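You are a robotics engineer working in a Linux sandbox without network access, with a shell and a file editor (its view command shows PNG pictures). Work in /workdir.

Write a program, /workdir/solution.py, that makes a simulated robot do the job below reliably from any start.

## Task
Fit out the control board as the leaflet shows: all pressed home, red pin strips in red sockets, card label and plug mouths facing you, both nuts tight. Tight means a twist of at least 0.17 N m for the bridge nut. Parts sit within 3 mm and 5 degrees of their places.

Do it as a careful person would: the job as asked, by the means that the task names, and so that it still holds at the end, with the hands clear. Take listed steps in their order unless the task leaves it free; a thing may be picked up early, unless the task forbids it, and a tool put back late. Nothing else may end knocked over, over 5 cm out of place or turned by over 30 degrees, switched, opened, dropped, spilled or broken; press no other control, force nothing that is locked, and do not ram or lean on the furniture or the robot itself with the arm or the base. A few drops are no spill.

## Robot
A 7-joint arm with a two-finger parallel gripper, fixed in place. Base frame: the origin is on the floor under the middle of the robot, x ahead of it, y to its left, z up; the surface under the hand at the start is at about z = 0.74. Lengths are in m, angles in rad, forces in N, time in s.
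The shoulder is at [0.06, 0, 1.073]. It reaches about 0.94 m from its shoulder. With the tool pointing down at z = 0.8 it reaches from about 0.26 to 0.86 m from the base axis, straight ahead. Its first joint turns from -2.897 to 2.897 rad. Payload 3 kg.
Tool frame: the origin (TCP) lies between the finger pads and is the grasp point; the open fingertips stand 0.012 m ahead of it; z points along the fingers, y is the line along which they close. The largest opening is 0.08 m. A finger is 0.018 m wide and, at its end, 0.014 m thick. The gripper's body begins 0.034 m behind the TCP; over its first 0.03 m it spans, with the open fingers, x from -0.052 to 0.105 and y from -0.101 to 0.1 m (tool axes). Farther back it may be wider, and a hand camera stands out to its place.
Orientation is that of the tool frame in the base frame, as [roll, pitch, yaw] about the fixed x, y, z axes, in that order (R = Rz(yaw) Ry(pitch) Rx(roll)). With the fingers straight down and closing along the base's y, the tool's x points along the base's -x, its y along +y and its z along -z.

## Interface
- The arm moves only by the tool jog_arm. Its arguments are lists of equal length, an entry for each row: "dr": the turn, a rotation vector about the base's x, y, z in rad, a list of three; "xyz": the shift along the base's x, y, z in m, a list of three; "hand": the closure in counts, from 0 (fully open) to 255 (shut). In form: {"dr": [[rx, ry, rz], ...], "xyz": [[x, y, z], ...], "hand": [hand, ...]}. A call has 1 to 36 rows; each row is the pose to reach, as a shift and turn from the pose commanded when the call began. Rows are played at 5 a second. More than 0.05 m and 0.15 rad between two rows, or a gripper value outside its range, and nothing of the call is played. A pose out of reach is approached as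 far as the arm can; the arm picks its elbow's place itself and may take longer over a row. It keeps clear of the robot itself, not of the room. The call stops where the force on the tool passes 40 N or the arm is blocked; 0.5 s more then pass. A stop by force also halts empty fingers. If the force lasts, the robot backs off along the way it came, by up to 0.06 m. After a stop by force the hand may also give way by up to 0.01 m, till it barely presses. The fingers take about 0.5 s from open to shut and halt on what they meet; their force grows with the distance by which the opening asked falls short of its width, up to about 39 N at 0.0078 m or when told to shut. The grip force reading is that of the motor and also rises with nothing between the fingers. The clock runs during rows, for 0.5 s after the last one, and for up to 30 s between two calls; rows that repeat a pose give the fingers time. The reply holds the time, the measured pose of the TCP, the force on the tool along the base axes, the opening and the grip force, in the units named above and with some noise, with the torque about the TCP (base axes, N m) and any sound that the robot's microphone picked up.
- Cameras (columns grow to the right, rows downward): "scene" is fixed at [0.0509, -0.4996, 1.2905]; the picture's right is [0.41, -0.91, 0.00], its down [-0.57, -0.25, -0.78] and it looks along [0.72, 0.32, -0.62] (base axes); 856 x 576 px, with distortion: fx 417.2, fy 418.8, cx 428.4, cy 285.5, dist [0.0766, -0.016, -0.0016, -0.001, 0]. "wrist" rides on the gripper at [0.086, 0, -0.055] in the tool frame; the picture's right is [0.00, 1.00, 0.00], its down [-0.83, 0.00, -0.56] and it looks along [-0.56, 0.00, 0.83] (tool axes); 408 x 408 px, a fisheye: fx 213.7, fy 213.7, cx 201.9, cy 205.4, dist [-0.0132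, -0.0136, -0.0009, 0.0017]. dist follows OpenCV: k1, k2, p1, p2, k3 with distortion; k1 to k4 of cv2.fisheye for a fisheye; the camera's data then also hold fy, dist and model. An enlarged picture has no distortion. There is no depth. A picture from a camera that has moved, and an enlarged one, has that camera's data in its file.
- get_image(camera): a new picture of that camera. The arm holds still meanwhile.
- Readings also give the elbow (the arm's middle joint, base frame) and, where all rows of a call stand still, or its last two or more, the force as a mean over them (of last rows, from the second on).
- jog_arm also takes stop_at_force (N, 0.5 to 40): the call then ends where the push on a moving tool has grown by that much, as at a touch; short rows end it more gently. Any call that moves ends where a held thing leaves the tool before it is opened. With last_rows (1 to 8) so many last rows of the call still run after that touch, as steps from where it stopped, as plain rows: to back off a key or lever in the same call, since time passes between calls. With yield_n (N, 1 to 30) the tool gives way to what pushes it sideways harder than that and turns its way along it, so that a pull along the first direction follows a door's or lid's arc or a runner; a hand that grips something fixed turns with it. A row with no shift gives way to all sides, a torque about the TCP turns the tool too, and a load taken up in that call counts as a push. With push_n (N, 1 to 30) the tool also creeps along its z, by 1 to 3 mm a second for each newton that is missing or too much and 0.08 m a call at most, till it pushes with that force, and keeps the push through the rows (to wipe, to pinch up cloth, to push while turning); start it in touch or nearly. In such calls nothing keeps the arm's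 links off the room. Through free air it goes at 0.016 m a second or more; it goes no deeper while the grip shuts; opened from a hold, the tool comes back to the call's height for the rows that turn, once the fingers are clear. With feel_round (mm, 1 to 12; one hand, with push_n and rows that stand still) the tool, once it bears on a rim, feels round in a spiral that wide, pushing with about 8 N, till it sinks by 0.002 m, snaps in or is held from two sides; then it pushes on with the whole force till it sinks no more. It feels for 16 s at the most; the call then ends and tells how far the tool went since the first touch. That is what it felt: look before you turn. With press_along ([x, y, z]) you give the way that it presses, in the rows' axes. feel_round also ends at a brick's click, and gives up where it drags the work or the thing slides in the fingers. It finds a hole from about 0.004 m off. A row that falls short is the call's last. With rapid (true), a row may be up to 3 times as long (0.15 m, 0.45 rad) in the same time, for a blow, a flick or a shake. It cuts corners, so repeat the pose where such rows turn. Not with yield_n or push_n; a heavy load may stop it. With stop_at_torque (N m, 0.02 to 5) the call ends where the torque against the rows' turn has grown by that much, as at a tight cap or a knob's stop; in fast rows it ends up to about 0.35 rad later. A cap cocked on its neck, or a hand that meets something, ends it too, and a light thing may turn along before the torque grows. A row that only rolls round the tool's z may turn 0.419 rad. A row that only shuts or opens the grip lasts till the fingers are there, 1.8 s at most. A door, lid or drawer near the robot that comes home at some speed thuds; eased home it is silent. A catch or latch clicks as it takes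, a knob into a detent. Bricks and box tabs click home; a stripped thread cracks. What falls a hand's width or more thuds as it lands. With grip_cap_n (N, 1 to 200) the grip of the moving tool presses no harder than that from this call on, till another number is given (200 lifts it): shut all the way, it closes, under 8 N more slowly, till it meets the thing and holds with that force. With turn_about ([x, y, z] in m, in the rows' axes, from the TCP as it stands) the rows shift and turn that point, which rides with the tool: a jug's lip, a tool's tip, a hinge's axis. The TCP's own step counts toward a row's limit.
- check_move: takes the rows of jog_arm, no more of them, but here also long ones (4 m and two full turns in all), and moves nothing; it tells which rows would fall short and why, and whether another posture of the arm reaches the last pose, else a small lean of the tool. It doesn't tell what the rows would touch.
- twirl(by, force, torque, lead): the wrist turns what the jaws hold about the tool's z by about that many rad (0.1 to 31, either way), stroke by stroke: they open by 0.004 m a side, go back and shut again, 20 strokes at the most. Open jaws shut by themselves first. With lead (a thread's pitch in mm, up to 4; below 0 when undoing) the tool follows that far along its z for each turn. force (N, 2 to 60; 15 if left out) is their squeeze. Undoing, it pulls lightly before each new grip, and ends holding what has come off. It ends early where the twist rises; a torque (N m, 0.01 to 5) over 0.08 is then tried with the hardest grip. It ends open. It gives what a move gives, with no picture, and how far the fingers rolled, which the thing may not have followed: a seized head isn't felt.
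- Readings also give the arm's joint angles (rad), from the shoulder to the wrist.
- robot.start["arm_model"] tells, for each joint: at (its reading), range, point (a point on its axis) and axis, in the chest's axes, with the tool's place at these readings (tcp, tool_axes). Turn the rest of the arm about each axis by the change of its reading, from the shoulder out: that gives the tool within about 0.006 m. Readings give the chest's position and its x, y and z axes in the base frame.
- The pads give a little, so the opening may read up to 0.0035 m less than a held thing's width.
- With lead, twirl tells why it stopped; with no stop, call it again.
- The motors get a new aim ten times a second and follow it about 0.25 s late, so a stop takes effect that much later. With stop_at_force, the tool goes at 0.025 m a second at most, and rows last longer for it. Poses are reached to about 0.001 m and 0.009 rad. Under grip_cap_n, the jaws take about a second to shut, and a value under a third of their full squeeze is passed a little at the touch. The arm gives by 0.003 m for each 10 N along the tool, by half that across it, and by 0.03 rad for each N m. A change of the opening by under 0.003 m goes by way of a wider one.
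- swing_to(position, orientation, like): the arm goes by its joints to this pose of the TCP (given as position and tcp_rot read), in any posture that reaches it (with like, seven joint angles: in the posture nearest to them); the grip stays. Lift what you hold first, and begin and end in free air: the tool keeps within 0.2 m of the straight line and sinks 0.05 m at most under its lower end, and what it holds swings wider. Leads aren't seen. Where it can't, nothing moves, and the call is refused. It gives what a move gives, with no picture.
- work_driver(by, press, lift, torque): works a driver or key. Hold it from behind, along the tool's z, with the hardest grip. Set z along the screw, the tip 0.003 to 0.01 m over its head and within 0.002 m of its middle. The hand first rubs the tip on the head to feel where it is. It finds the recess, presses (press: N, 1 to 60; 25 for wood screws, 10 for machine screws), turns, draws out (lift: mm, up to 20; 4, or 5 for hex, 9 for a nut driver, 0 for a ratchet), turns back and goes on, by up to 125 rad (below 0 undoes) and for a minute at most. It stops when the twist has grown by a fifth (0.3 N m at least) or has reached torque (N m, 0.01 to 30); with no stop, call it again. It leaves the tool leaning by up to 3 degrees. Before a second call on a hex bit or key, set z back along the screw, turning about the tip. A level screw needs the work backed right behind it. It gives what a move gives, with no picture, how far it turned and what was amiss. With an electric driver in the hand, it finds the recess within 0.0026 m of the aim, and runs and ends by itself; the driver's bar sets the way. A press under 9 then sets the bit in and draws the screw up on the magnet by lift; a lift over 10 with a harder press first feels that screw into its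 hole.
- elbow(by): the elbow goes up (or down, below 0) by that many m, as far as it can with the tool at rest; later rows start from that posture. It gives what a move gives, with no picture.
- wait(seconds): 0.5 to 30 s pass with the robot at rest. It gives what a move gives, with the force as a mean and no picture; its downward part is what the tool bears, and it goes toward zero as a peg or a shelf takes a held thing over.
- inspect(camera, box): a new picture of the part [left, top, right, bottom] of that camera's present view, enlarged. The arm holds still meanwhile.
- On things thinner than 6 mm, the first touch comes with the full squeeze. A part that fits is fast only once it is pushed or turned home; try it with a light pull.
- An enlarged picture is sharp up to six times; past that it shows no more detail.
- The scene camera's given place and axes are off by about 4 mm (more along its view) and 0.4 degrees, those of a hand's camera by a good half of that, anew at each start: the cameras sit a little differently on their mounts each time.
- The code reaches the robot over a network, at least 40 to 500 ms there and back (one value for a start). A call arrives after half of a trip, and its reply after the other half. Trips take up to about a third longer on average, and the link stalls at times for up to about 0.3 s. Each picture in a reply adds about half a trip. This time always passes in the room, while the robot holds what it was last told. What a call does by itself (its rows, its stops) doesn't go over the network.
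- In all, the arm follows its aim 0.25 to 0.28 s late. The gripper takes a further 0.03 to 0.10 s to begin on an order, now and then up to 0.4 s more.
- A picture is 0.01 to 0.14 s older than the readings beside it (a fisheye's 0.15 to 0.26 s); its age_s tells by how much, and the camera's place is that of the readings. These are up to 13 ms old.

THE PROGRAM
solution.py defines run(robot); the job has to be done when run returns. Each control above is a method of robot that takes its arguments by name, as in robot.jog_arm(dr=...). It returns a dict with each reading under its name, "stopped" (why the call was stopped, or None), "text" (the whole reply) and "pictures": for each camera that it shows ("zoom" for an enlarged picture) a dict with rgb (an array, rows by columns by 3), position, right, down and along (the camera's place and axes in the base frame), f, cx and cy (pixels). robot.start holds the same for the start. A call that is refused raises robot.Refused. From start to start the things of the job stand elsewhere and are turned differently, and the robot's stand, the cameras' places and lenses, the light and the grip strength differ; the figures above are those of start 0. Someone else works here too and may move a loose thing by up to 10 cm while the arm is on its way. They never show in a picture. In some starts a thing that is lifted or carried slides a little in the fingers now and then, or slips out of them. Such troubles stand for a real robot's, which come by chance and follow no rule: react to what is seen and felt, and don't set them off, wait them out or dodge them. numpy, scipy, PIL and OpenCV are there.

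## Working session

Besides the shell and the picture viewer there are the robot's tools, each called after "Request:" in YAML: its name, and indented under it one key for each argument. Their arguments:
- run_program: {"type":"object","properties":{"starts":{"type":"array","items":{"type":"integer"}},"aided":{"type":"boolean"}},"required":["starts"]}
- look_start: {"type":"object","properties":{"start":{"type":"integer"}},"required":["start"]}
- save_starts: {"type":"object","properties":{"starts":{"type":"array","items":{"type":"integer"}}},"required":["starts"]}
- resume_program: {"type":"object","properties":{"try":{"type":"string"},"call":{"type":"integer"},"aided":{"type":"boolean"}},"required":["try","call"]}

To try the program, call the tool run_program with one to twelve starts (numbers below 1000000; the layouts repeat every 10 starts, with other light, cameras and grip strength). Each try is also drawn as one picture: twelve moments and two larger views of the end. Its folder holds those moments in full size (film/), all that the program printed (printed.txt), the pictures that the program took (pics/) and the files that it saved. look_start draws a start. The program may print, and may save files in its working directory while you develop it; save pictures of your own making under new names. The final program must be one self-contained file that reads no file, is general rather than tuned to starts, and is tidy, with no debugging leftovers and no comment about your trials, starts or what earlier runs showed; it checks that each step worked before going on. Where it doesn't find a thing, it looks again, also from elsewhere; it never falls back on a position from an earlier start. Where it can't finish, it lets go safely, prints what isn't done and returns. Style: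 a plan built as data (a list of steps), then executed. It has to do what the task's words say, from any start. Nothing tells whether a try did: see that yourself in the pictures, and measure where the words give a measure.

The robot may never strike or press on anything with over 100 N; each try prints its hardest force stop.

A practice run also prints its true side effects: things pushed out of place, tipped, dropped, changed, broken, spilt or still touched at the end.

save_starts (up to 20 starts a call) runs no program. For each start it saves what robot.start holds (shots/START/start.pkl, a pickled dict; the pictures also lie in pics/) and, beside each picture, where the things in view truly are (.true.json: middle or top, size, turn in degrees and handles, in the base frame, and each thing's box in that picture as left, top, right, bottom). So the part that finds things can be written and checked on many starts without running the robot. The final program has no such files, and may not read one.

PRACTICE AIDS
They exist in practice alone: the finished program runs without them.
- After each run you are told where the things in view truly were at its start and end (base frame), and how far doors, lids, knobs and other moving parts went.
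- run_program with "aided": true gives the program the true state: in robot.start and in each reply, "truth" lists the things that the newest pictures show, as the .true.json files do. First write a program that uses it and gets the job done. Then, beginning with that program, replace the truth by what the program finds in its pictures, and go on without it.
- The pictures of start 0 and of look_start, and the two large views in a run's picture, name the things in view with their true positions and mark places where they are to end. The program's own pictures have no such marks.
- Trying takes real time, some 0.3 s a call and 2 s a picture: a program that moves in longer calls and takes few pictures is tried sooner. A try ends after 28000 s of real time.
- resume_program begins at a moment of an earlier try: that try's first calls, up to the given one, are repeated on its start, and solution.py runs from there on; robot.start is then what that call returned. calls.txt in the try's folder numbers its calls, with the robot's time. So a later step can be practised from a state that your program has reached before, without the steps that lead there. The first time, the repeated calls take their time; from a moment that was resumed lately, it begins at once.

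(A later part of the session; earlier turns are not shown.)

```bash
cd /workdir; cp -r src old/src_2015; cat src/[0-9]*.py > solution.py; python -c "import solution; print('ok')"; wc solution.py
```

```text
ok
  2643  16393 131128 solution.py
```

Request:
run_program:
  starts: [138,139,140,141,142,143,144,145]

```text
start 138: the program ran to its end; ended at 2920 s after 1485 calls; force stops 0; side effects: none; picture: runs/041_start138/film.png
truly, at the start (base frame, m): control board middle [0.633, 0.094, 0.77], turned -86.0 degrees; fan bridge middle [0.537, 0.381, 0.759], turned -119.0 degrees; blue stepper driver middle [0.747, 0.345, 0.755], turned 68.0 degrees; blue stepper driver middle [0.44, 0.14, 0.751], turned 72.0 degrees; blue stepper driver middle [0.758, 0.147, 0.751], turned 72.0 degrees; blue stepper driver middle [0.765, 0.304, 0.755], turned 114.0 degrees; gold stepper driver middle [0.66, 0.277, 0.755], turned -19.0 degrees; gold stepper driver middle [0.462, 0.235, 0.751], turned 109.0 degrees; red fuse middle [0.551, -0.295, 0.746], turned 98.0 degrees; blue fuse middle [0.703, -0.111, 0.746], turned -119.0 degrees; yellow fuse middle [0.771, 0.108, 0.742], turned 6.0 degrees; terminal plug middle [0.457, -0.095, 0.751], turned -42.0 degrees; terminal plug middle [0.873, -0.229, 0.751], turned 42.0 degrees; terminal plug middle [0.707, -0.357, 0.751], turned 95.0 degrees; plug-in relay middle [0.8, -0.179, 0.755], turned -114.0 degrees; radio module middle [0.41, -0.073, 0.748], turned 152.0 degrees
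truly, at the end (base frame, m): control board middle [0.633, 0.093, 0.77], turned -86.0 degrees; fan bridge middle [0.672, 0.094, 0.79], turned 94.0 degrees; gold stepper driver middle [0.677, 0.021, 0.765], turned -86.0 degrees; red fuse middle [0.623, 0.182, 0.764], turned 94.0 degrees; blue fuse middle [0.625, 0.148, 0.764], turned 94.0 degrees; yellow fuse middle [0.627, 0.115, 0.764], turned 94.0 degrees; terminal plug middle [0.581, 0.179, 0.764], turned -86.0 degrees; terminal plug middle [0.585, 0.112, 0.764], turned -86.0 degrees; terminal plug middle [0.583, 0.145, 0.764], turned -86.0 degrees; plug-in relay middle [0.59, 0.074, 0.768], turned 94.0 degrees; radio module middle [0.594, 0.035, 0.763], turned -86.0 degrees; memory card middle [0.636, 0.004, 0.768], turned -86.0 degrees; memory stick middle [0.593, -0.004, 0.772], turned 94.0 degrees; bridge nut middle [0.68, -0.01, 0.793], turned -94.0 degrees; bridge nut middle [0.665, 0.201, 0.793], turned -63.0 degrees; control board fittings tray middle [0.651, -0.187, 0.748], turned -90.0 degrees
blue driver: stopped in row 19: the held thing left the tool; the commanded pose is now the measured one
blue driver: the blue driver isn't where it was
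gold driver: stopped in row 10: the held thing left the tool; the commanded pose is now the measured one
plug: stopped in row 11: the held thing left the tool; the commanded pose is now the measured one
memory stick: the board isn't where it was
fan bridge: stopped in row 10: the held thing left the tool; the commanded pose is now the measured one
The board is fitted out.

start 139: the program ran to its end; ended at 2699 s after 1323 calls; force stops 1, the hardest at 40 N; side effects: none; picture: runs/041_start139/film.png
truly, at the start (base frame, m): control board middle [0.661, 0.048, 0.77], turned -90.0 degrees; fan bridge middle [0.469, 0.402, 0.747], turned -98.0 degrees; blue stepper driver middle [0.728, 0.435, 0.755], turned -22.0 degrees; blue stepper driver middle [0.568, 0.356, 0.755], turned 66.0 degrees; blue stepper driver middle [0.66, 0.345, 0.755], turned 91.0 degrees; blue stepper driver middle [0.716, 0.393, 0.755], turned 77.0 degrees; gold stepper driver middle [0.655, 0.383, 0.755], turned 97.0 degrees; gold stepper driver middle [0.495, 0.087, 0.751], turned 136.0 degrees; red fuse middle [0.865, -0.275, 0.742], turned 24.0 degrees; blue fuse middle [0.536, -0.29, 0.75], turned 91.0 degrees; yellow fuse middle [0.694, -0.277, 0.746], turned -83.0 degrees; terminal plug middle [0.618, -0.138, 0.755], turned -69.0 degrees; terminal plug middle [0.559, 0.054, 0.751], turned 92.0 degrees; terminal plug middle [0.771, -0.076, 0.751], turned 61.0 degrees; plug-in relay middle [0.508, -0.131, 0.755], turned 153.0 degrees; radio module middle [0.745, -0.388, 0.75], turned -4.0 degrees
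truly, at the end (base frame, m): control board middle [0.661, 0.048, 0.77], turned -90.0 degrees; fan bridge middle [0.468, 0.402, 0.747], turned -99.0 degrees; blue stepper driver middle [0.701, 0.123, 0.765], turned -90.0 degrees; blue stepper driver middle [0.701, 0.063, 0.765], turned -90.0 degrees; blue stepper driver middle [0.701, 0.093, 0.765], turned -90.0 degrees; blue stepper driver middle [0.701, 0.033, 0.765], turned -90.0 degrees; gold stepper driver middle [0.701, -0.027, 0.765], turned -90.0 degrees; gold stepper driver middle [0.701, 0.003, 0.765], turned -90.0 degrees; red fuse middle [0.657, 0.138, 0.764], turned 90.0 degrees; blue fuse middle [0.657, 0.104, 0.764], turned 90.0 degrees; yellow fuse middle [0.657, 0.07, 0.764], turned 90.0 degrees; terminal plug middle [0.615, 0.138, 0.764], turned -90.0 degrees; terminal plug middle [0.615, 0.104, 0.764], turned -90.0 degrees; terminal plug middle [0.615, 0.07, 0.764], turned -90.0 degrees; plug-in relay middle [0.508, -0.131, 0.755], turned 153.0 degrees; radio module middle [0.45, 0.001, 0.75], turned 91.0 degrees
blue fuse: stopped in row 14: the held thing left the tool; the commanded pose is now the measured one
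radio module: stopped in row 6: the force on the tool passed its limit at 40 N (the readings are from after the stop); the commanded pose is now the measured one
Not done: radio module, relay, fan bridge, nut, nut

start 140: the program ran to its end; ended at 2420 s after 1170 calls; force stops 0; side effects: none; picture: runs/041_start140/film.png
truly, at the start (base frame, m): control board middle [0.656, 0.012, 0.77], turned -86.0 degrees; fan bridge middle [0.581, 0.283, 0.761], turned -90.0 degrees; blue stepper driver middle [0.41, 0.199, 0.751], turned -41.0 degrees; blue stepper driver middle [0.881, 0.336, 0.751], turned 78.0 degrees; blue stepper driver middle [0.473, 0.019, 0.751], turned 152.0 degrees; blue stepper driver middle [0.634, 0.207, 0.755], turned 162.0 degrees; gold stepper driver middle [0.433, 0.237, 0.751], turned 89.0 degrees; gold stepper driver middle [0.865, 0.287, 0.751], turned -120.0 degrees; red fuse middle [0.48, -0.031, 0.742], turned 152.0 degrees; blue fuse middle [0.734, -0.468, 0.742], turned -102.0 degrees; yellow fuse middle [0.723, -0.147, 0.742], turned 52.0 degrees; terminal plug middle [0.549, -0.486, 0.751], turned 134.0 degrees; terminal plug middle [0.851, -0.255, 0.751], turned 130.0 degrees; terminal plug middle [0.556, -0.205, 0.755], turned 89.0 degrees; plug-in relay middle [0.441, -0.206, 0.755], turned 69.0 degrees; radio module middle [0.523, 0.099, 0.748], turned -159.0 degrees
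truly, at the end (base frame, m): control board middle [0.655, 0.01, 0.77], turned -87.0 degrees; fan bridge middle [0.696, 0.012, 0.79], turned 94.0 degrees; blue stepper driver middle [0.693, 0.057, 0.765], turned -87.0 degrees; gold stepper driver middle [0.698, -0.032, 0.765], turned -87.0 degrees; red fuse middle [0.646, 0.099, 0.764], turned 93.0 degrees; blue fuse middle [0.648, 0.066, 0.764], turned 93.0 degrees; yellow fuse middle [0.65, 0.032, 0.764], turned 93.0 degrees; terminal plug middle [0.604, 0.097, 0.764], turned -86.0 degrees; terminal plug middle [0.608, 0.03, 0.764], turned -87.0 degrees; terminal plug middle [0.606, 0.063, 0.764], turned -87.0 degrees; plug-in relay middle [0.612, -0.009, 0.768], turned -87.0 degrees; radio module middle [0.617, -0.047, 0.763], turned -87.0 degrees; memory card middle [0.659, -0.078, 0.768], turned -87.0 degrees; memory stick middle [0.615, -0.086, 0.772], turned -87.0 degrees; bridge nut middle [0.689, 0.118, 0.793], turned 25.0 degrees; bridge nut middle [0.702, -0.093, 0.793], turned -142.0 degrees
plug: the plug isn't where it was
plug: stopped in row 6: the held thing left the tool; the commanded pose is now the measured one
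plug: the grip on the plug failed
The board is fitted out.

start 141: the program ran to its end; ended at 2388 s after 944 calls; force stops 0; side effects: none; picture: runs/041_start141/film.png
truly, at the start (base frame, m): control board middle [0.646, 0.061, 0.77], turned -92.0 degrees; fan bridge middle [0.581, 0.333, 0.761], turned -90.0 degrees; blue stepper driver middle [0.829, 0.296, 0.751], turned 89.0 degrees; blue stepper driver middle [0.768, -0.011, 0.751], turned -17.0 degrees; blue stepper driver middle [0.531, 0.112, 0.751], turned -144.0 degrees; blue stepper driver middle [0.395, 0.245, 0.751], turned 150.0 degrees; gold stepper driver middle [0.754, 0.471, 0.751], turned -13.0 degrees; gold stepper driver middle [0.507, 0.424, 0.75], turned -161.0 degrees; red fuse middle [0.476, -0.273, 0.742], turned -118.0 degrees; blue fuse middle [0.708, -0.241, 0.746], turned -67.0 degrees; yellow fuse middle [0.542, -0.14, 0.746], turned 93.0 degrees; terminal plug middle [0.472, 0.083, 0.751], turned -174.0 degrees; terminal plug middle [0.479, -0.008, 0.751], turned 103.0 degrees; terminal plug middle [0.77, -0.074, 0.751], turned 33.0 degrees; plug-in relay middle [0.79, -0.309, 0.755], turned -64.0 degrees; radio module middle [0.732, -0.42, 0.748], turned -138.0 degrees
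truly, at the end (base frame, m): control board middle [0.648, 0.061, 0.77], turned -92.0 degrees; fan bridge middle [0.688, 0.058, 0.79], turned 88.0 degrees; blue stepper driver middle [0.687, 0.044, 0.765], turned -92.0 degrees; blue stepper driver middle [0.691, 0.134, 0.765], turned -92.0 degrees; blue stepper driver middle [0.689, 0.104, 0.765], turned -92.0 degrees; blue stepper driver middle [0.688, 0.074, 0.765], turned -92.0 degrees; gold stepper driver middle [0.685, -0.016, 0.765], turned -92.0 degrees; red fuse middle [0.647, 0.151, 0.764], turned 88.0 degrees; blue fuse middle [0.646, 0.117, 0.764], turned 88.0 degrees; yellow fuse middle [0.645, 0.083, 0.764], turned 88.0 degrees; terminal plug middle [0.604, 0.119, 0.764], turned -92.0 degrees; terminal plug middle [0.605, 0.152, 0.764], turned -92.0 degrees; terminal plug middle [0.603, 0.085, 0.764], turned -92.0 degrees; plug-in relay middle [0.603, 0.046, 0.768], turned 88.0 degrees; radio module middle [0.603, 0.008, 0.763], turned -92.0 degrees; memory card middle [0.642, -0.027, 0.768], turned -93.0 degrees
The board is fitted out.

start 142: the program ran to its end; ended at 722 s after 513 calls; force stops 0; side effects: none; picture: runs/041_start142/film.png
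truly, at the start (base frame, m): control board middle [0.648, 0.102, 0.77], turned -95.0 degrees; fan bridge middle [0.5, 0.123, 0.747], turned 84.0 degrees; blue stepper driver middle [0.736, 0.571, 0.751], turned 19.0 degrees; blue stepper driver middle [0.634, 0.526, 0.751], turned 41.0 degrees; blue stepper driver middle [0.736, 0.528, 0.747], turned 179.0 degrees; blue stepper driver middle [0.754, 0.358, 0.755], turned -133.0 degrees; gold stepper driver middle [0.473, 0.296, 0.751], turned 103.0 degrees; gold stepper driver middle [0.667, 0.432, 0.755], turned 131.0 degrees; red fuse middle [0.401, -0.138, 0.742], turned 145.0 degrees; blue fuse middle [0.771, -0.029, 0.742], turned -139.0 degrees; yellow fuse middle [0.553, -0.283, 0.746], turned 146.0 degrees; terminal plug middle [0.674, -0.127, 0.755], turned 44.0 degrees; terminal plug middle [0.82, -0.204, 0.751], turned 180.0 degrees; terminal plug middle [0.776, 0.037, 0.751], turned 35.0 degrees; plug-in relay middle [0.638, -0.38, 0.755], turned -113.0 degrees; radio module middle [0.543, -0.145, 0.752], turned 117.0 degrees
truly, at the end (base frame, m): control board middle [0.648, 0.102, 0.77], turned -95.0 degrees; fan bridge middle [0.5, 0.123, 0.747], turned 84.0 degrees; blue stepper driver middle [0.689, 0.114, 0.765], turned -95.0 degrees; blue stepper driver middle [0.693, 0.174, 0.765], turned -94.0 degrees; blue stepper driver middle [0.797, 0.583, 0.747], turned -178.0 degrees; blue stepper driver middle [0.691, 0.144, 0.765], turned -95.0 degrees; gold stepper driver middle [0.473, 0.296, 0.751], turned 103.0 degrees; gold stepper driver middle [0.667, 0.432, 0.755], turned 131.0 degrees; blue fuse middle [0.771, -0.029, 0.742], turned -139.0 degrees; terminal plug middle [0.674, -0.127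, 0.755], turned 44.0 degrees; terminal plug middle [0.82, -0.204, 0.751], turned 180.0 degrees; terminal plug middle [0.776, 0.037, 0.751], turned 35.0 degrees; radio module middle [0.543, -0.145, 0.752], turned 117.0 degrees; memory card middle [0.582, -0.217, 0.76], turned -90.0 degrees; bridge nut middle [0.483, -0.149, 0.746], turned -110.0 degrees; control board parts tray middle [0.651, 0.383, 0.747], turned -90.0 degrees
blue driver: the blue driver isn't where it was
blue driver: not in sight
blue driver: not in sight
blue driver: not in sight
blue driver: not in sight
blue driver: not in sight
Not done: blue driver, gold driver, gold driver, red fuse, blue fuse, yellow fuse, plug, plug, plug, memory stick, memory card, radio module, relay, fan bridge, nut, nut

start 143: the program ran to its end; ended at 2518 s after 1096 calls; force stops 0; side effects: none; picture: runs/041_start143/film.png
truly, at the start (base frame, m): control board middle [0.669, -0.002, 0.77], turned -86.0 degrees; fan bridge middle [0.518, 0.321, 0.758], turned -28.0 degrees; blue stepper driver middle [0.555, 0.147, 0.751], turned 0.0 degrees; blue stepper driver middle [0.737, 0.302, 0.758], turned -132.0 degrees; blue stepper driver middle [0.784, 0.09, 0.751], turned -14.0 degrees; blue stepper driver middle [0.675, 0.459, 0.751], turned 69.0 degrees; gold stepper driver middle [0.555, -0.01, 0.751], turned -131.0 degrees; gold stepper driver middle [0.558, 0.107, 0.751], turned 117.0 degrees; red fuse middle [0.624, -0.207, 0.746], turned 70.0 degrees; blue fuse middle [0.451, -0.243, 0.742], turned 139.0 degrees; yellow fuse middle [0.822, -0.304, 0.742], turned -47.0 degrees; terminal plug middle [0.768, -0.228, 0.755], turned -75.0 degrees; terminal plug middle [0.504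, -0.305, 0.751], turned -27.0 degrees; terminal plug middle [0.622, -0.249, 0.755], turned 33.0 degrees; plug-in relay middle [0.404, -0.327, 0.755], turned -146.0 degrees; radio module middle [0.633, -0.475, 0.748], turned 4.0 degrees
truly, at the end (base frame, m): control board middle [0.67, -0.003, 0.77], turned -86.0 degrees; fan bridge middle [0.709, -0.001, 0.79], turned 94.0 degrees; blue stepper driver middle [0.705, 0.074, 0.765], turned -86.0 degrees; blue stepper driver middle [0.711, -0.016, 0.765], turned -86.0 degrees; blue stepper driver middle [0.709, 0.014, 0.765], turned -86.0 degrees; gold stepper driver middle [0.713, -0.046, 0.765], turned -86.0 degrees; gold stepper driver middle [0.715, -0.076, 0.765], turned -86.0 degrees; red fuse middle [0.66, 0.086, 0.764], turned 94.0 degrees; blue fuse middle [0.662, 0.053, 0.764], turned 94.0 degrees; yellow fuse middle [0.664, 0.018, 0.764], turned 94.0 degrees; terminal plug middle [0.623, 0.016, 0.764], turned -86.0 degrees; terminal plug middle [0.62, 0.05, 0.764], turned -86.0 degrees; terminal plug middle [0.618, 0.083, 0.764], turned -86.0 degrees; plug-in relay middle [0.627, -0.022, 0.768], turned -86.0 degrees; radio module middle [0.631, -0.061, 0.763], turned -86.0 degrees; memory card middle [0.673, -0.091, 0.768], turned -87.0 degrees
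blue driver: it is caught in its tray
blue driver: the arm fell short
The board is fitted out.

start 144: the program ran to its end; ended at 2569 s after 1156 calls; force stops 0; side effects: none; picture: runs/041_start144/film.png
truly, at the start (base frame, m): control board middle [0.684, 0.05, 0.77], turned -90.0 degrees; fan bridge middle [0.546, 0.304, 0.76], turned -87.0 degrees; blue stepper driver middle [0.735, 0.231, 0.755], turned 53.0 degrees; blue stepper driver middle [0.867, 0.355, 0.751], turned 33.0 degrees; blue stepper driver middle [0.82, 0.323, 0.751], turned -42.0 degrees; blue stepper driver middle [0.703, 0.535, 0.751], turned 61.0 degrees; gold stepper driver middle [0.536, 0.11, 0.751], turned 139.0 degrees; gold stepper driver middle [0.687, 0.296, 0.755], turned -143.0 degrees; red fuse middle [0.731, -0.09, 0.742], turned 96.0 degrees; blue fuse middle [0.505, 0.011, 0.742], turned -122.0 degrees; yellow fuse middle [0.546, -0.055, 0.742], turned -34.0 degrees; terminal plug middle [0.438, -0.015, 0.751], turned 130.0 degrees; terminal plug middle [0.617, -0.143, 0.75], turned -92.0 degrees; terminal plug middle [0.678, -0.144, 0.755], turned -120.0 degrees; plug-in relay middle [0.648, -0.409, 0.748], turned -178.0 degrees; radio module middle [0.478, -0.39, 0.748], turned -71.0 degrees
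truly, at the end (base frame, m): control board middle [0.684, 0.05, 0.77], turned -90.0 degrees; fan bridge middle [0.723, 0.05, 0.79], turned 89.0 degrees; blue stepper driver middle [0.724, 0.095, 0.765], turned -90.0 degrees; gold stepper driver middle [0.723, 0.005, 0.765], turned -90.0 degrees; red fuse middle [0.68, 0.14, 0.764], turned -90.0 degrees; blue fuse middle [0.68, 0.106, 0.764], turned -90.0 degrees; yellow fuse middle [0.68, 0.072, 0.764], turned 90.0 degrees; terminal plug middle [0.638, 0.14, 0.764], turned -90.0 degrees; terminal plug middle [0.638, 0.072, 0.764], turned -91.0 degrees; terminal plug middle [0.638, 0.106, 0.764], turned -91.0 degrees; plug-in relay middle [0.639, 0.034, 0.768], turned -90.0 degrees; radio module middle [0.641, -0.005, 0.763], turned -90.0 degrees; memory card middle [0.681, -0.038, 0.768], turned -91.0 degrees; memory stick middle [0.637, -0.044, 0.772], turned -90.0 degrees; bridge nut middle [0.723, -0.056, 0.793], turned -22.0 degrees; bridge nut middle [0.724, 0.156, 0.793], turned 26.0 degrees
red fuse: stopped in row 10: the held thing left the tool; the commanded pose is now the measured one
relay: the relay isn't where it was
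The board is fitted out.

start 145: the program ran to its end; ended at 2355 s after 1025 calls; force stops 0; side effects: none; picture: runs/041_start145/film.png
truly, at the start (base frame, m): control board middle [0.662, 0.053, 0.77], turned 88.0 degrees; fan bridge middle [0.518, 0.411, 0.759], turned -45.0 degrees; blue stepper driver middle [0.453, 0.206, 0.751], turned -79.0 degrees; blue stepper driver middle [0.809, 0.287, 0.751], turned 172.0 degrees; blue stepper driver middle [0.747, 0.441, 0.755], turned 73.0 degrees; blue stepper driver middle [0.653, 0.398, 0.751], turned -160.0 degrees; gold stepper driver middle [0.784, 0.195, 0.751], turned 125.0 degrees; gold stepper driver middle [0.849, 0.357, 0.751], turned 159.0 degrees; red fuse middle [0.534, 0.032, 0.742], turned 158.0 degrees; blue fuse middle [0.55, -0.384, 0.742], turned -179.0 degrees; yellow fuse middle [0.791, -0.224, 0.742], turned -175.0 degrees; terminal plug middle [0.541, -0.336, 0.755], turned -80.0 degrees; terminal plug middle [0.46, -0.017, 0.751], turned 19.0 degrees; terminal plug middle [0.614, -0.265, 0.755], turned -53.0 degrees; plug-in relay middle [0.511, -0.189, 0.755], turned -29.0 degrees; radio module middle [0.732, -0.327, 0.752], turned -91.0 degrees
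truly, at the end (base frame, m): control board middle [0.659, 0.054, 0.77], turned 88.0 degrees; fan bridge middle [0.619, 0.055, 0.79], turned -92.0 degrees; blue stepper driver middle [0.617, -0.02, 0.765], turned 88.0 degrees; red fuse middle [0.66, -0.036, 0.764], turned 88.0 degrees; blue fuse middle [0.661, -0.002, 0.764], turned -92.0 degrees; yellow fuse middle [0.663, 0.032, 0.764], turned 88.0 degrees; terminal plug middle [0.702, -0.038, 0.764], turned 88.0 degrees; terminal plug middle [0.703, -0.004, 0.764], turned 88.0 degrees; terminal plug middle [0.704, 0.03, 0.764], turned 88.0 degrees; plug-in relay middle [0.704, 0.068, 0.768], turned 88.0 degrees; radio module middle [0.703, 0.107, 0.763], turned 88.0 degrees; memory card middle [0.664, 0.142, 0.768], turned 88.0 degrees; memory stick middle [0.709, 0.146, 0.772], turned 88.0 degrees; bridge nut middle [0.615, -0.051, 0.793], turned -62.0 degrees; bridge nut middle [0.623, 0.161, 0.793], turned -42.0 degrees; control board parts tray middle [0.647, 0.353, 0.747], turned -88.0 degrees
The board is fitted out.
```

```bash
cd /workdir; cat runs/041_start139/printed.txt; tail -60 runs/041_start139/calls.txt | cut -c1-220; ls runs/041_start139/pics | tail -12
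```

```text
blue fuse: stopped in row 14: the held thing left the tool; the commanded pose is now the measured one
radio module: stopped in row 6: the force on the tool passed its limit at 40 N (the readings are from after the stop); the commanded pose is now the measured one
Not done: radio module, relay, fan bridge, nut, nut
1264 2564.6 s jog_arm
1265 2566.0 s jog_arm
1266 2567.2 s jog_arm
1267 2570.6 s jog_arm
1268 2572.8 s jog_arm
1269 2574.0 s jog_arm
1270 2575.2 s jog_arm
1271 2576.4 s jog_arm
1272 2579.0 s jog_arm
1273 2580.8 s jog_arm
1274 2581.8 s jog_arm
1275 2581.9 s inspect
1276 2584.0 s jog_arm
1277 2585.0 s jog_arm
1278 2585.1 s inspect
1279 2606.4 s jog_arm
1280 2607.9 s jog_arm
1281 2608.0 s inspect
1282 2609.5 s jog_arm
1283 2613.0 s jog_arm
1284 2614.2 s jog_arm
1285 2615.6 s jog_arm
1286 2618.0 s jog_arm
1287 2620.6 s jog_arm
1288 2622.0 s jog_arm
1289 2623.2 s jog_arm
1290 2626.6 s jog_arm
1291 2628.8 s jog_arm
1292 2630.0 s jog_arm
1293 2631.4 s jog_arm
1294 2634.0 s jog_arm
1295 2635.8 s jog_arm
1296 2636.8 s jog_arm
1297 2636.9 s inspect
1298 2639.8 s jog_arm
1299 2641.5 s jog_arm
1300 2641.6 s inspect
1301 2663.6 s jog_arm
1302 2665.2 s jog_arm
1303 2665.3 s inspect
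1304 2666.8 s jog_arm
1305 2670.4 s jog_arm
1306 2671.6 s jog_arm
1307 2673.0 s jog_arm
1308 2675.4 s jog_arm
1309 2678.2 s jog_arm
1310 2679.6 s jog_arm
1311 2680.8 s jog_arm
1312 2684.2 s jog_arm
1313 2686.4 s jog_arm
1314 2687.6 s jog_arm
1315 2688.8 s jog_arm
1316 2690.1 s jog_arm
1317 2692.8 s jog_arm
1318 2694.6 s jog_arm
1319 2695.6 s jog_arm
1320 2695.6 s inspect
1321 2697.7 s jog_arm
1322 2698.7 s jog_arm
1323 2698.8 s inspect
990_zoom.json
990_zoom.png
991_zoom.json
991_zoom.png
996_wrist.json
996_wrist.png
997_zoom.json
997_zoom.png
998_zoom.json
998_zoom.png
999_zoom.json
999_zoom.png
```

```bash
cd /workdir; cat src/90_job.py
```

```text
# ---------------------------------------------------------------- the job

@dataclass(eq=False)
class Step:
    """A kind of part and its place on the board, in mm: the height of the socket's mouth, and of the part's tips once home."""
    kind: Kind
    x: float
    y: float
    mouth: float
    home: float


PLAN = [
    *[Step(BLUE_DRIVER, x, DRIVER_ROW, 20.6, 14.4) for x in (-75, -45, -15, 15)],
    *[Step(GOLD_DRIVER, x, DRIVER_ROW, 20.6, 14.4) for x in (45, 75)],
    *[Step(kind, x, FUSE_ROW, 20.9, 14.6) for kind, x in zip(FUSES, COLUMNS)],
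    *[Step(PLUG, x, PLUG_ROW, 20.9, 12.9) for x in COLUMNS],
    Step(STICK, 94, -46, 19.3, 13.2),
    Step(CARD, 88, -2, 23.9, 11.8),
    Step(RADIO, 55, -42, 20.5, 14.3),
    Step(RELAY, 16, -44, 21, 13.3),
    Step(BRIDGE, 0, DRIVER_ROW, STUD, SHOULDER),
    *[Step(NUT, POST * side, DRIVER_ROW, STUD, 46.8) for side in SIDES],
]
MOVES_PER_STEP, SEARCHES_PER_STEP = 20, 4


def sits_at(thing, seat):
    """Whether a loose thing stands in or on its socket, the right way round."""
    square = degrees_apart(thing.T, seat) < 12 if thing.kind.handed else alike(thing.kind, thing.T, seat, 12)
    return square and norm((thing.T - seat)[:2, 3]) < 2 * MM and thing.T[2, 3] - seat[2, 3] < 7 * MM


class Job:
    def __init__(self, robot):
        self.world = World()
        self.arm = Arm(robot, self.world)
        self.lookout, self.handler = Lookout(self.arm), Handler(self.arm)
        self.planner = None     # a new one for each step
        self.stale = True       # whether the table needs looking over
        self.hints = []         # points where the part of the present step may have been left
        self.begun = False      # whether it has been brought to its socket and not yet been made fast
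        self.searches = 0       # how often it has been looked for in vain

    def seat(self, step):
        return self.world.fixtures[BOARD].T @ pose(p=np.array([step.x, step.y, step.home]) * MM)

    def carry_out(self, step):
        """Work at a step till it is done; says whether it is. Whatever goes wrong, the hand is cleared and the table looked over."""
        self.planner, self.hints, self.begun, self.searches = Planner(self.world, self.arm.chain), [], False, 0
        for _ in range(MOVES_PER_STEP):
            try:
                if self.advance(step):
                    return True
            except Exception as trouble:
                print(f"{step.kind.name}: {trouble}")
                self.stale = True
                self.handler.clear_hand()
            if self.searches > SEARCHES_PER_STEP:
                break
        return False

    def candidates(self, step):
        """The loose things that will do for a step, with their poses and the board's made sure of."""
        world = self.world
        if self.stale or not any(thing.kind is step.kind for thing in world.loose):
            self.lookout.survey(self.hints)
            self.stale = False
        things = [thing for thing in world.loose if thing.kind is step.kind]
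        if not things:
            self.searches += 1
            raise Trouble("not in sight")
        for thing in [world.fixtures[BOARD], *things]:
            if not thing.exact or step.kind is BRIDGE:  # once in the hand, the bridge hides the board
                self.lookout.examine(thing)
        return things

    def forget(self, kind):
        """Leave it to the next survey to find the loose things of a kind afresh."""
        self.hints = [thing.middle for thing in self.world.loose if thing.kind is kind]
        self.world.loose = [thing for thing in self.world.loose if thing.kind is not kind]

    def advance(self, step):
        """Make one move toward a step's end; says whether that is reached."""
        things, seat = self.candidates(step), self.seat(step)
        seated = [thing for thing in things if sits_at(thing, seat)]
        if seated and (self.begun or step.kind is NUT):
            self.begun = False
            self.world.loose.remove(seated[0])
            self.finish(Thing(step.kind, min(seat, reversed_pose(seat), key=lambda T: degrees_apart(T, seated[0].T)), True))
            return True
        move = self.planner.next_move(things, seat)
        if move is None:
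            self.forget(step.kind)
            self.searches += 1
            raise Trouble("no way to take hold of it")
        if move.way != "socket":
            self.rearrange(move)
            return False
        self.handler.take(move)
        self.hints, self.begun = [apply(seat, step.kind.shape.middle)], True
        self.insert(move.goal, (step.mouth - step.home) * MM)
        self.finish(Thing(step.kind, move.goal, True))
        return True

    def rearrange(self, move):
        """Bring a thing to where it can be taken better, and see how it has come to lie."""
        handler, kind = self.handler, move.thing.kind
        if move.way in ("drag", "rake"):
            handler.slide(move)
        elif move.way == "holder":
            depth = self.world.holders(kind)[0][1]
            handler.take(move)
            handler.slip_in(move.goal, depth, depth / 2)
            handler.leave()
        else:
            handler.take(move)
            handler.set_down(move.goal)
        if kind is BRIDGE:
            self.world.loose.append(Thing(kind, pose(settled(kind, move.goal), move.goal[:3, 3])))
        else:
            self.lookout.take_stock([Place(apply(move.goal, kind.shape.middle))])
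        if move.way == "holder" and not any(thing.kind is kind and thing.tilt < 12 for thing in self.world.loose):
            self.forget(kind)
            raise Trouble("it doesn't stand in the holder")

    def insert(self, seat, depth):
        handler, board = self.handler, self.world.fixtures[BOARD]
        if self.arm.load.kind is NUT:
            handler.slip_in(seat, depth, 3 * MM, board)
        elif self.arm.load.kind is BRIDGE:
            handler.slip_in(seat, depth, depth - 3 * MM)
            handler.release()
        else:
            handler.press_home(seat, depth)

    def finish(self, thing):
        """Make fast a thing that sits in its place, and see that it is so."""
        self.world.fitted.append(thing)
        try:
            if not self.made_fast(thing):
                raise Trouble("it doesn't sit right")
        except Exception:
            self.world.fitted.remove(thing)
            raise

    def made_fast(self, thing):
        handler, lookout = self.handler, self.lookout
        if thing.kind is NUT:
            self.world.fixtures[BOARD].exact = False
            handler.tighten(thing)
            lookout.examine(self.world.fixtures[BOARD])
        if thing.kind in (NUT, BRIDGE):
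            return lookout.sits_right(thing)
        for doubted in (False, True, True):
            home = handler.press_top(thing)
            if home and lookout.sits_right(thing, doubted):
                return True
        return home and "snap" in self.arm.sounds


def run(robot):
    job = Job(robot)
    for number, step in enumerate(PLAN):
        if not job.carry_out(step):
            print("Not done:", ", ".join(step.kind.name for step in PLAN[number:]))
            return
    print("The board is fitted out.")
```

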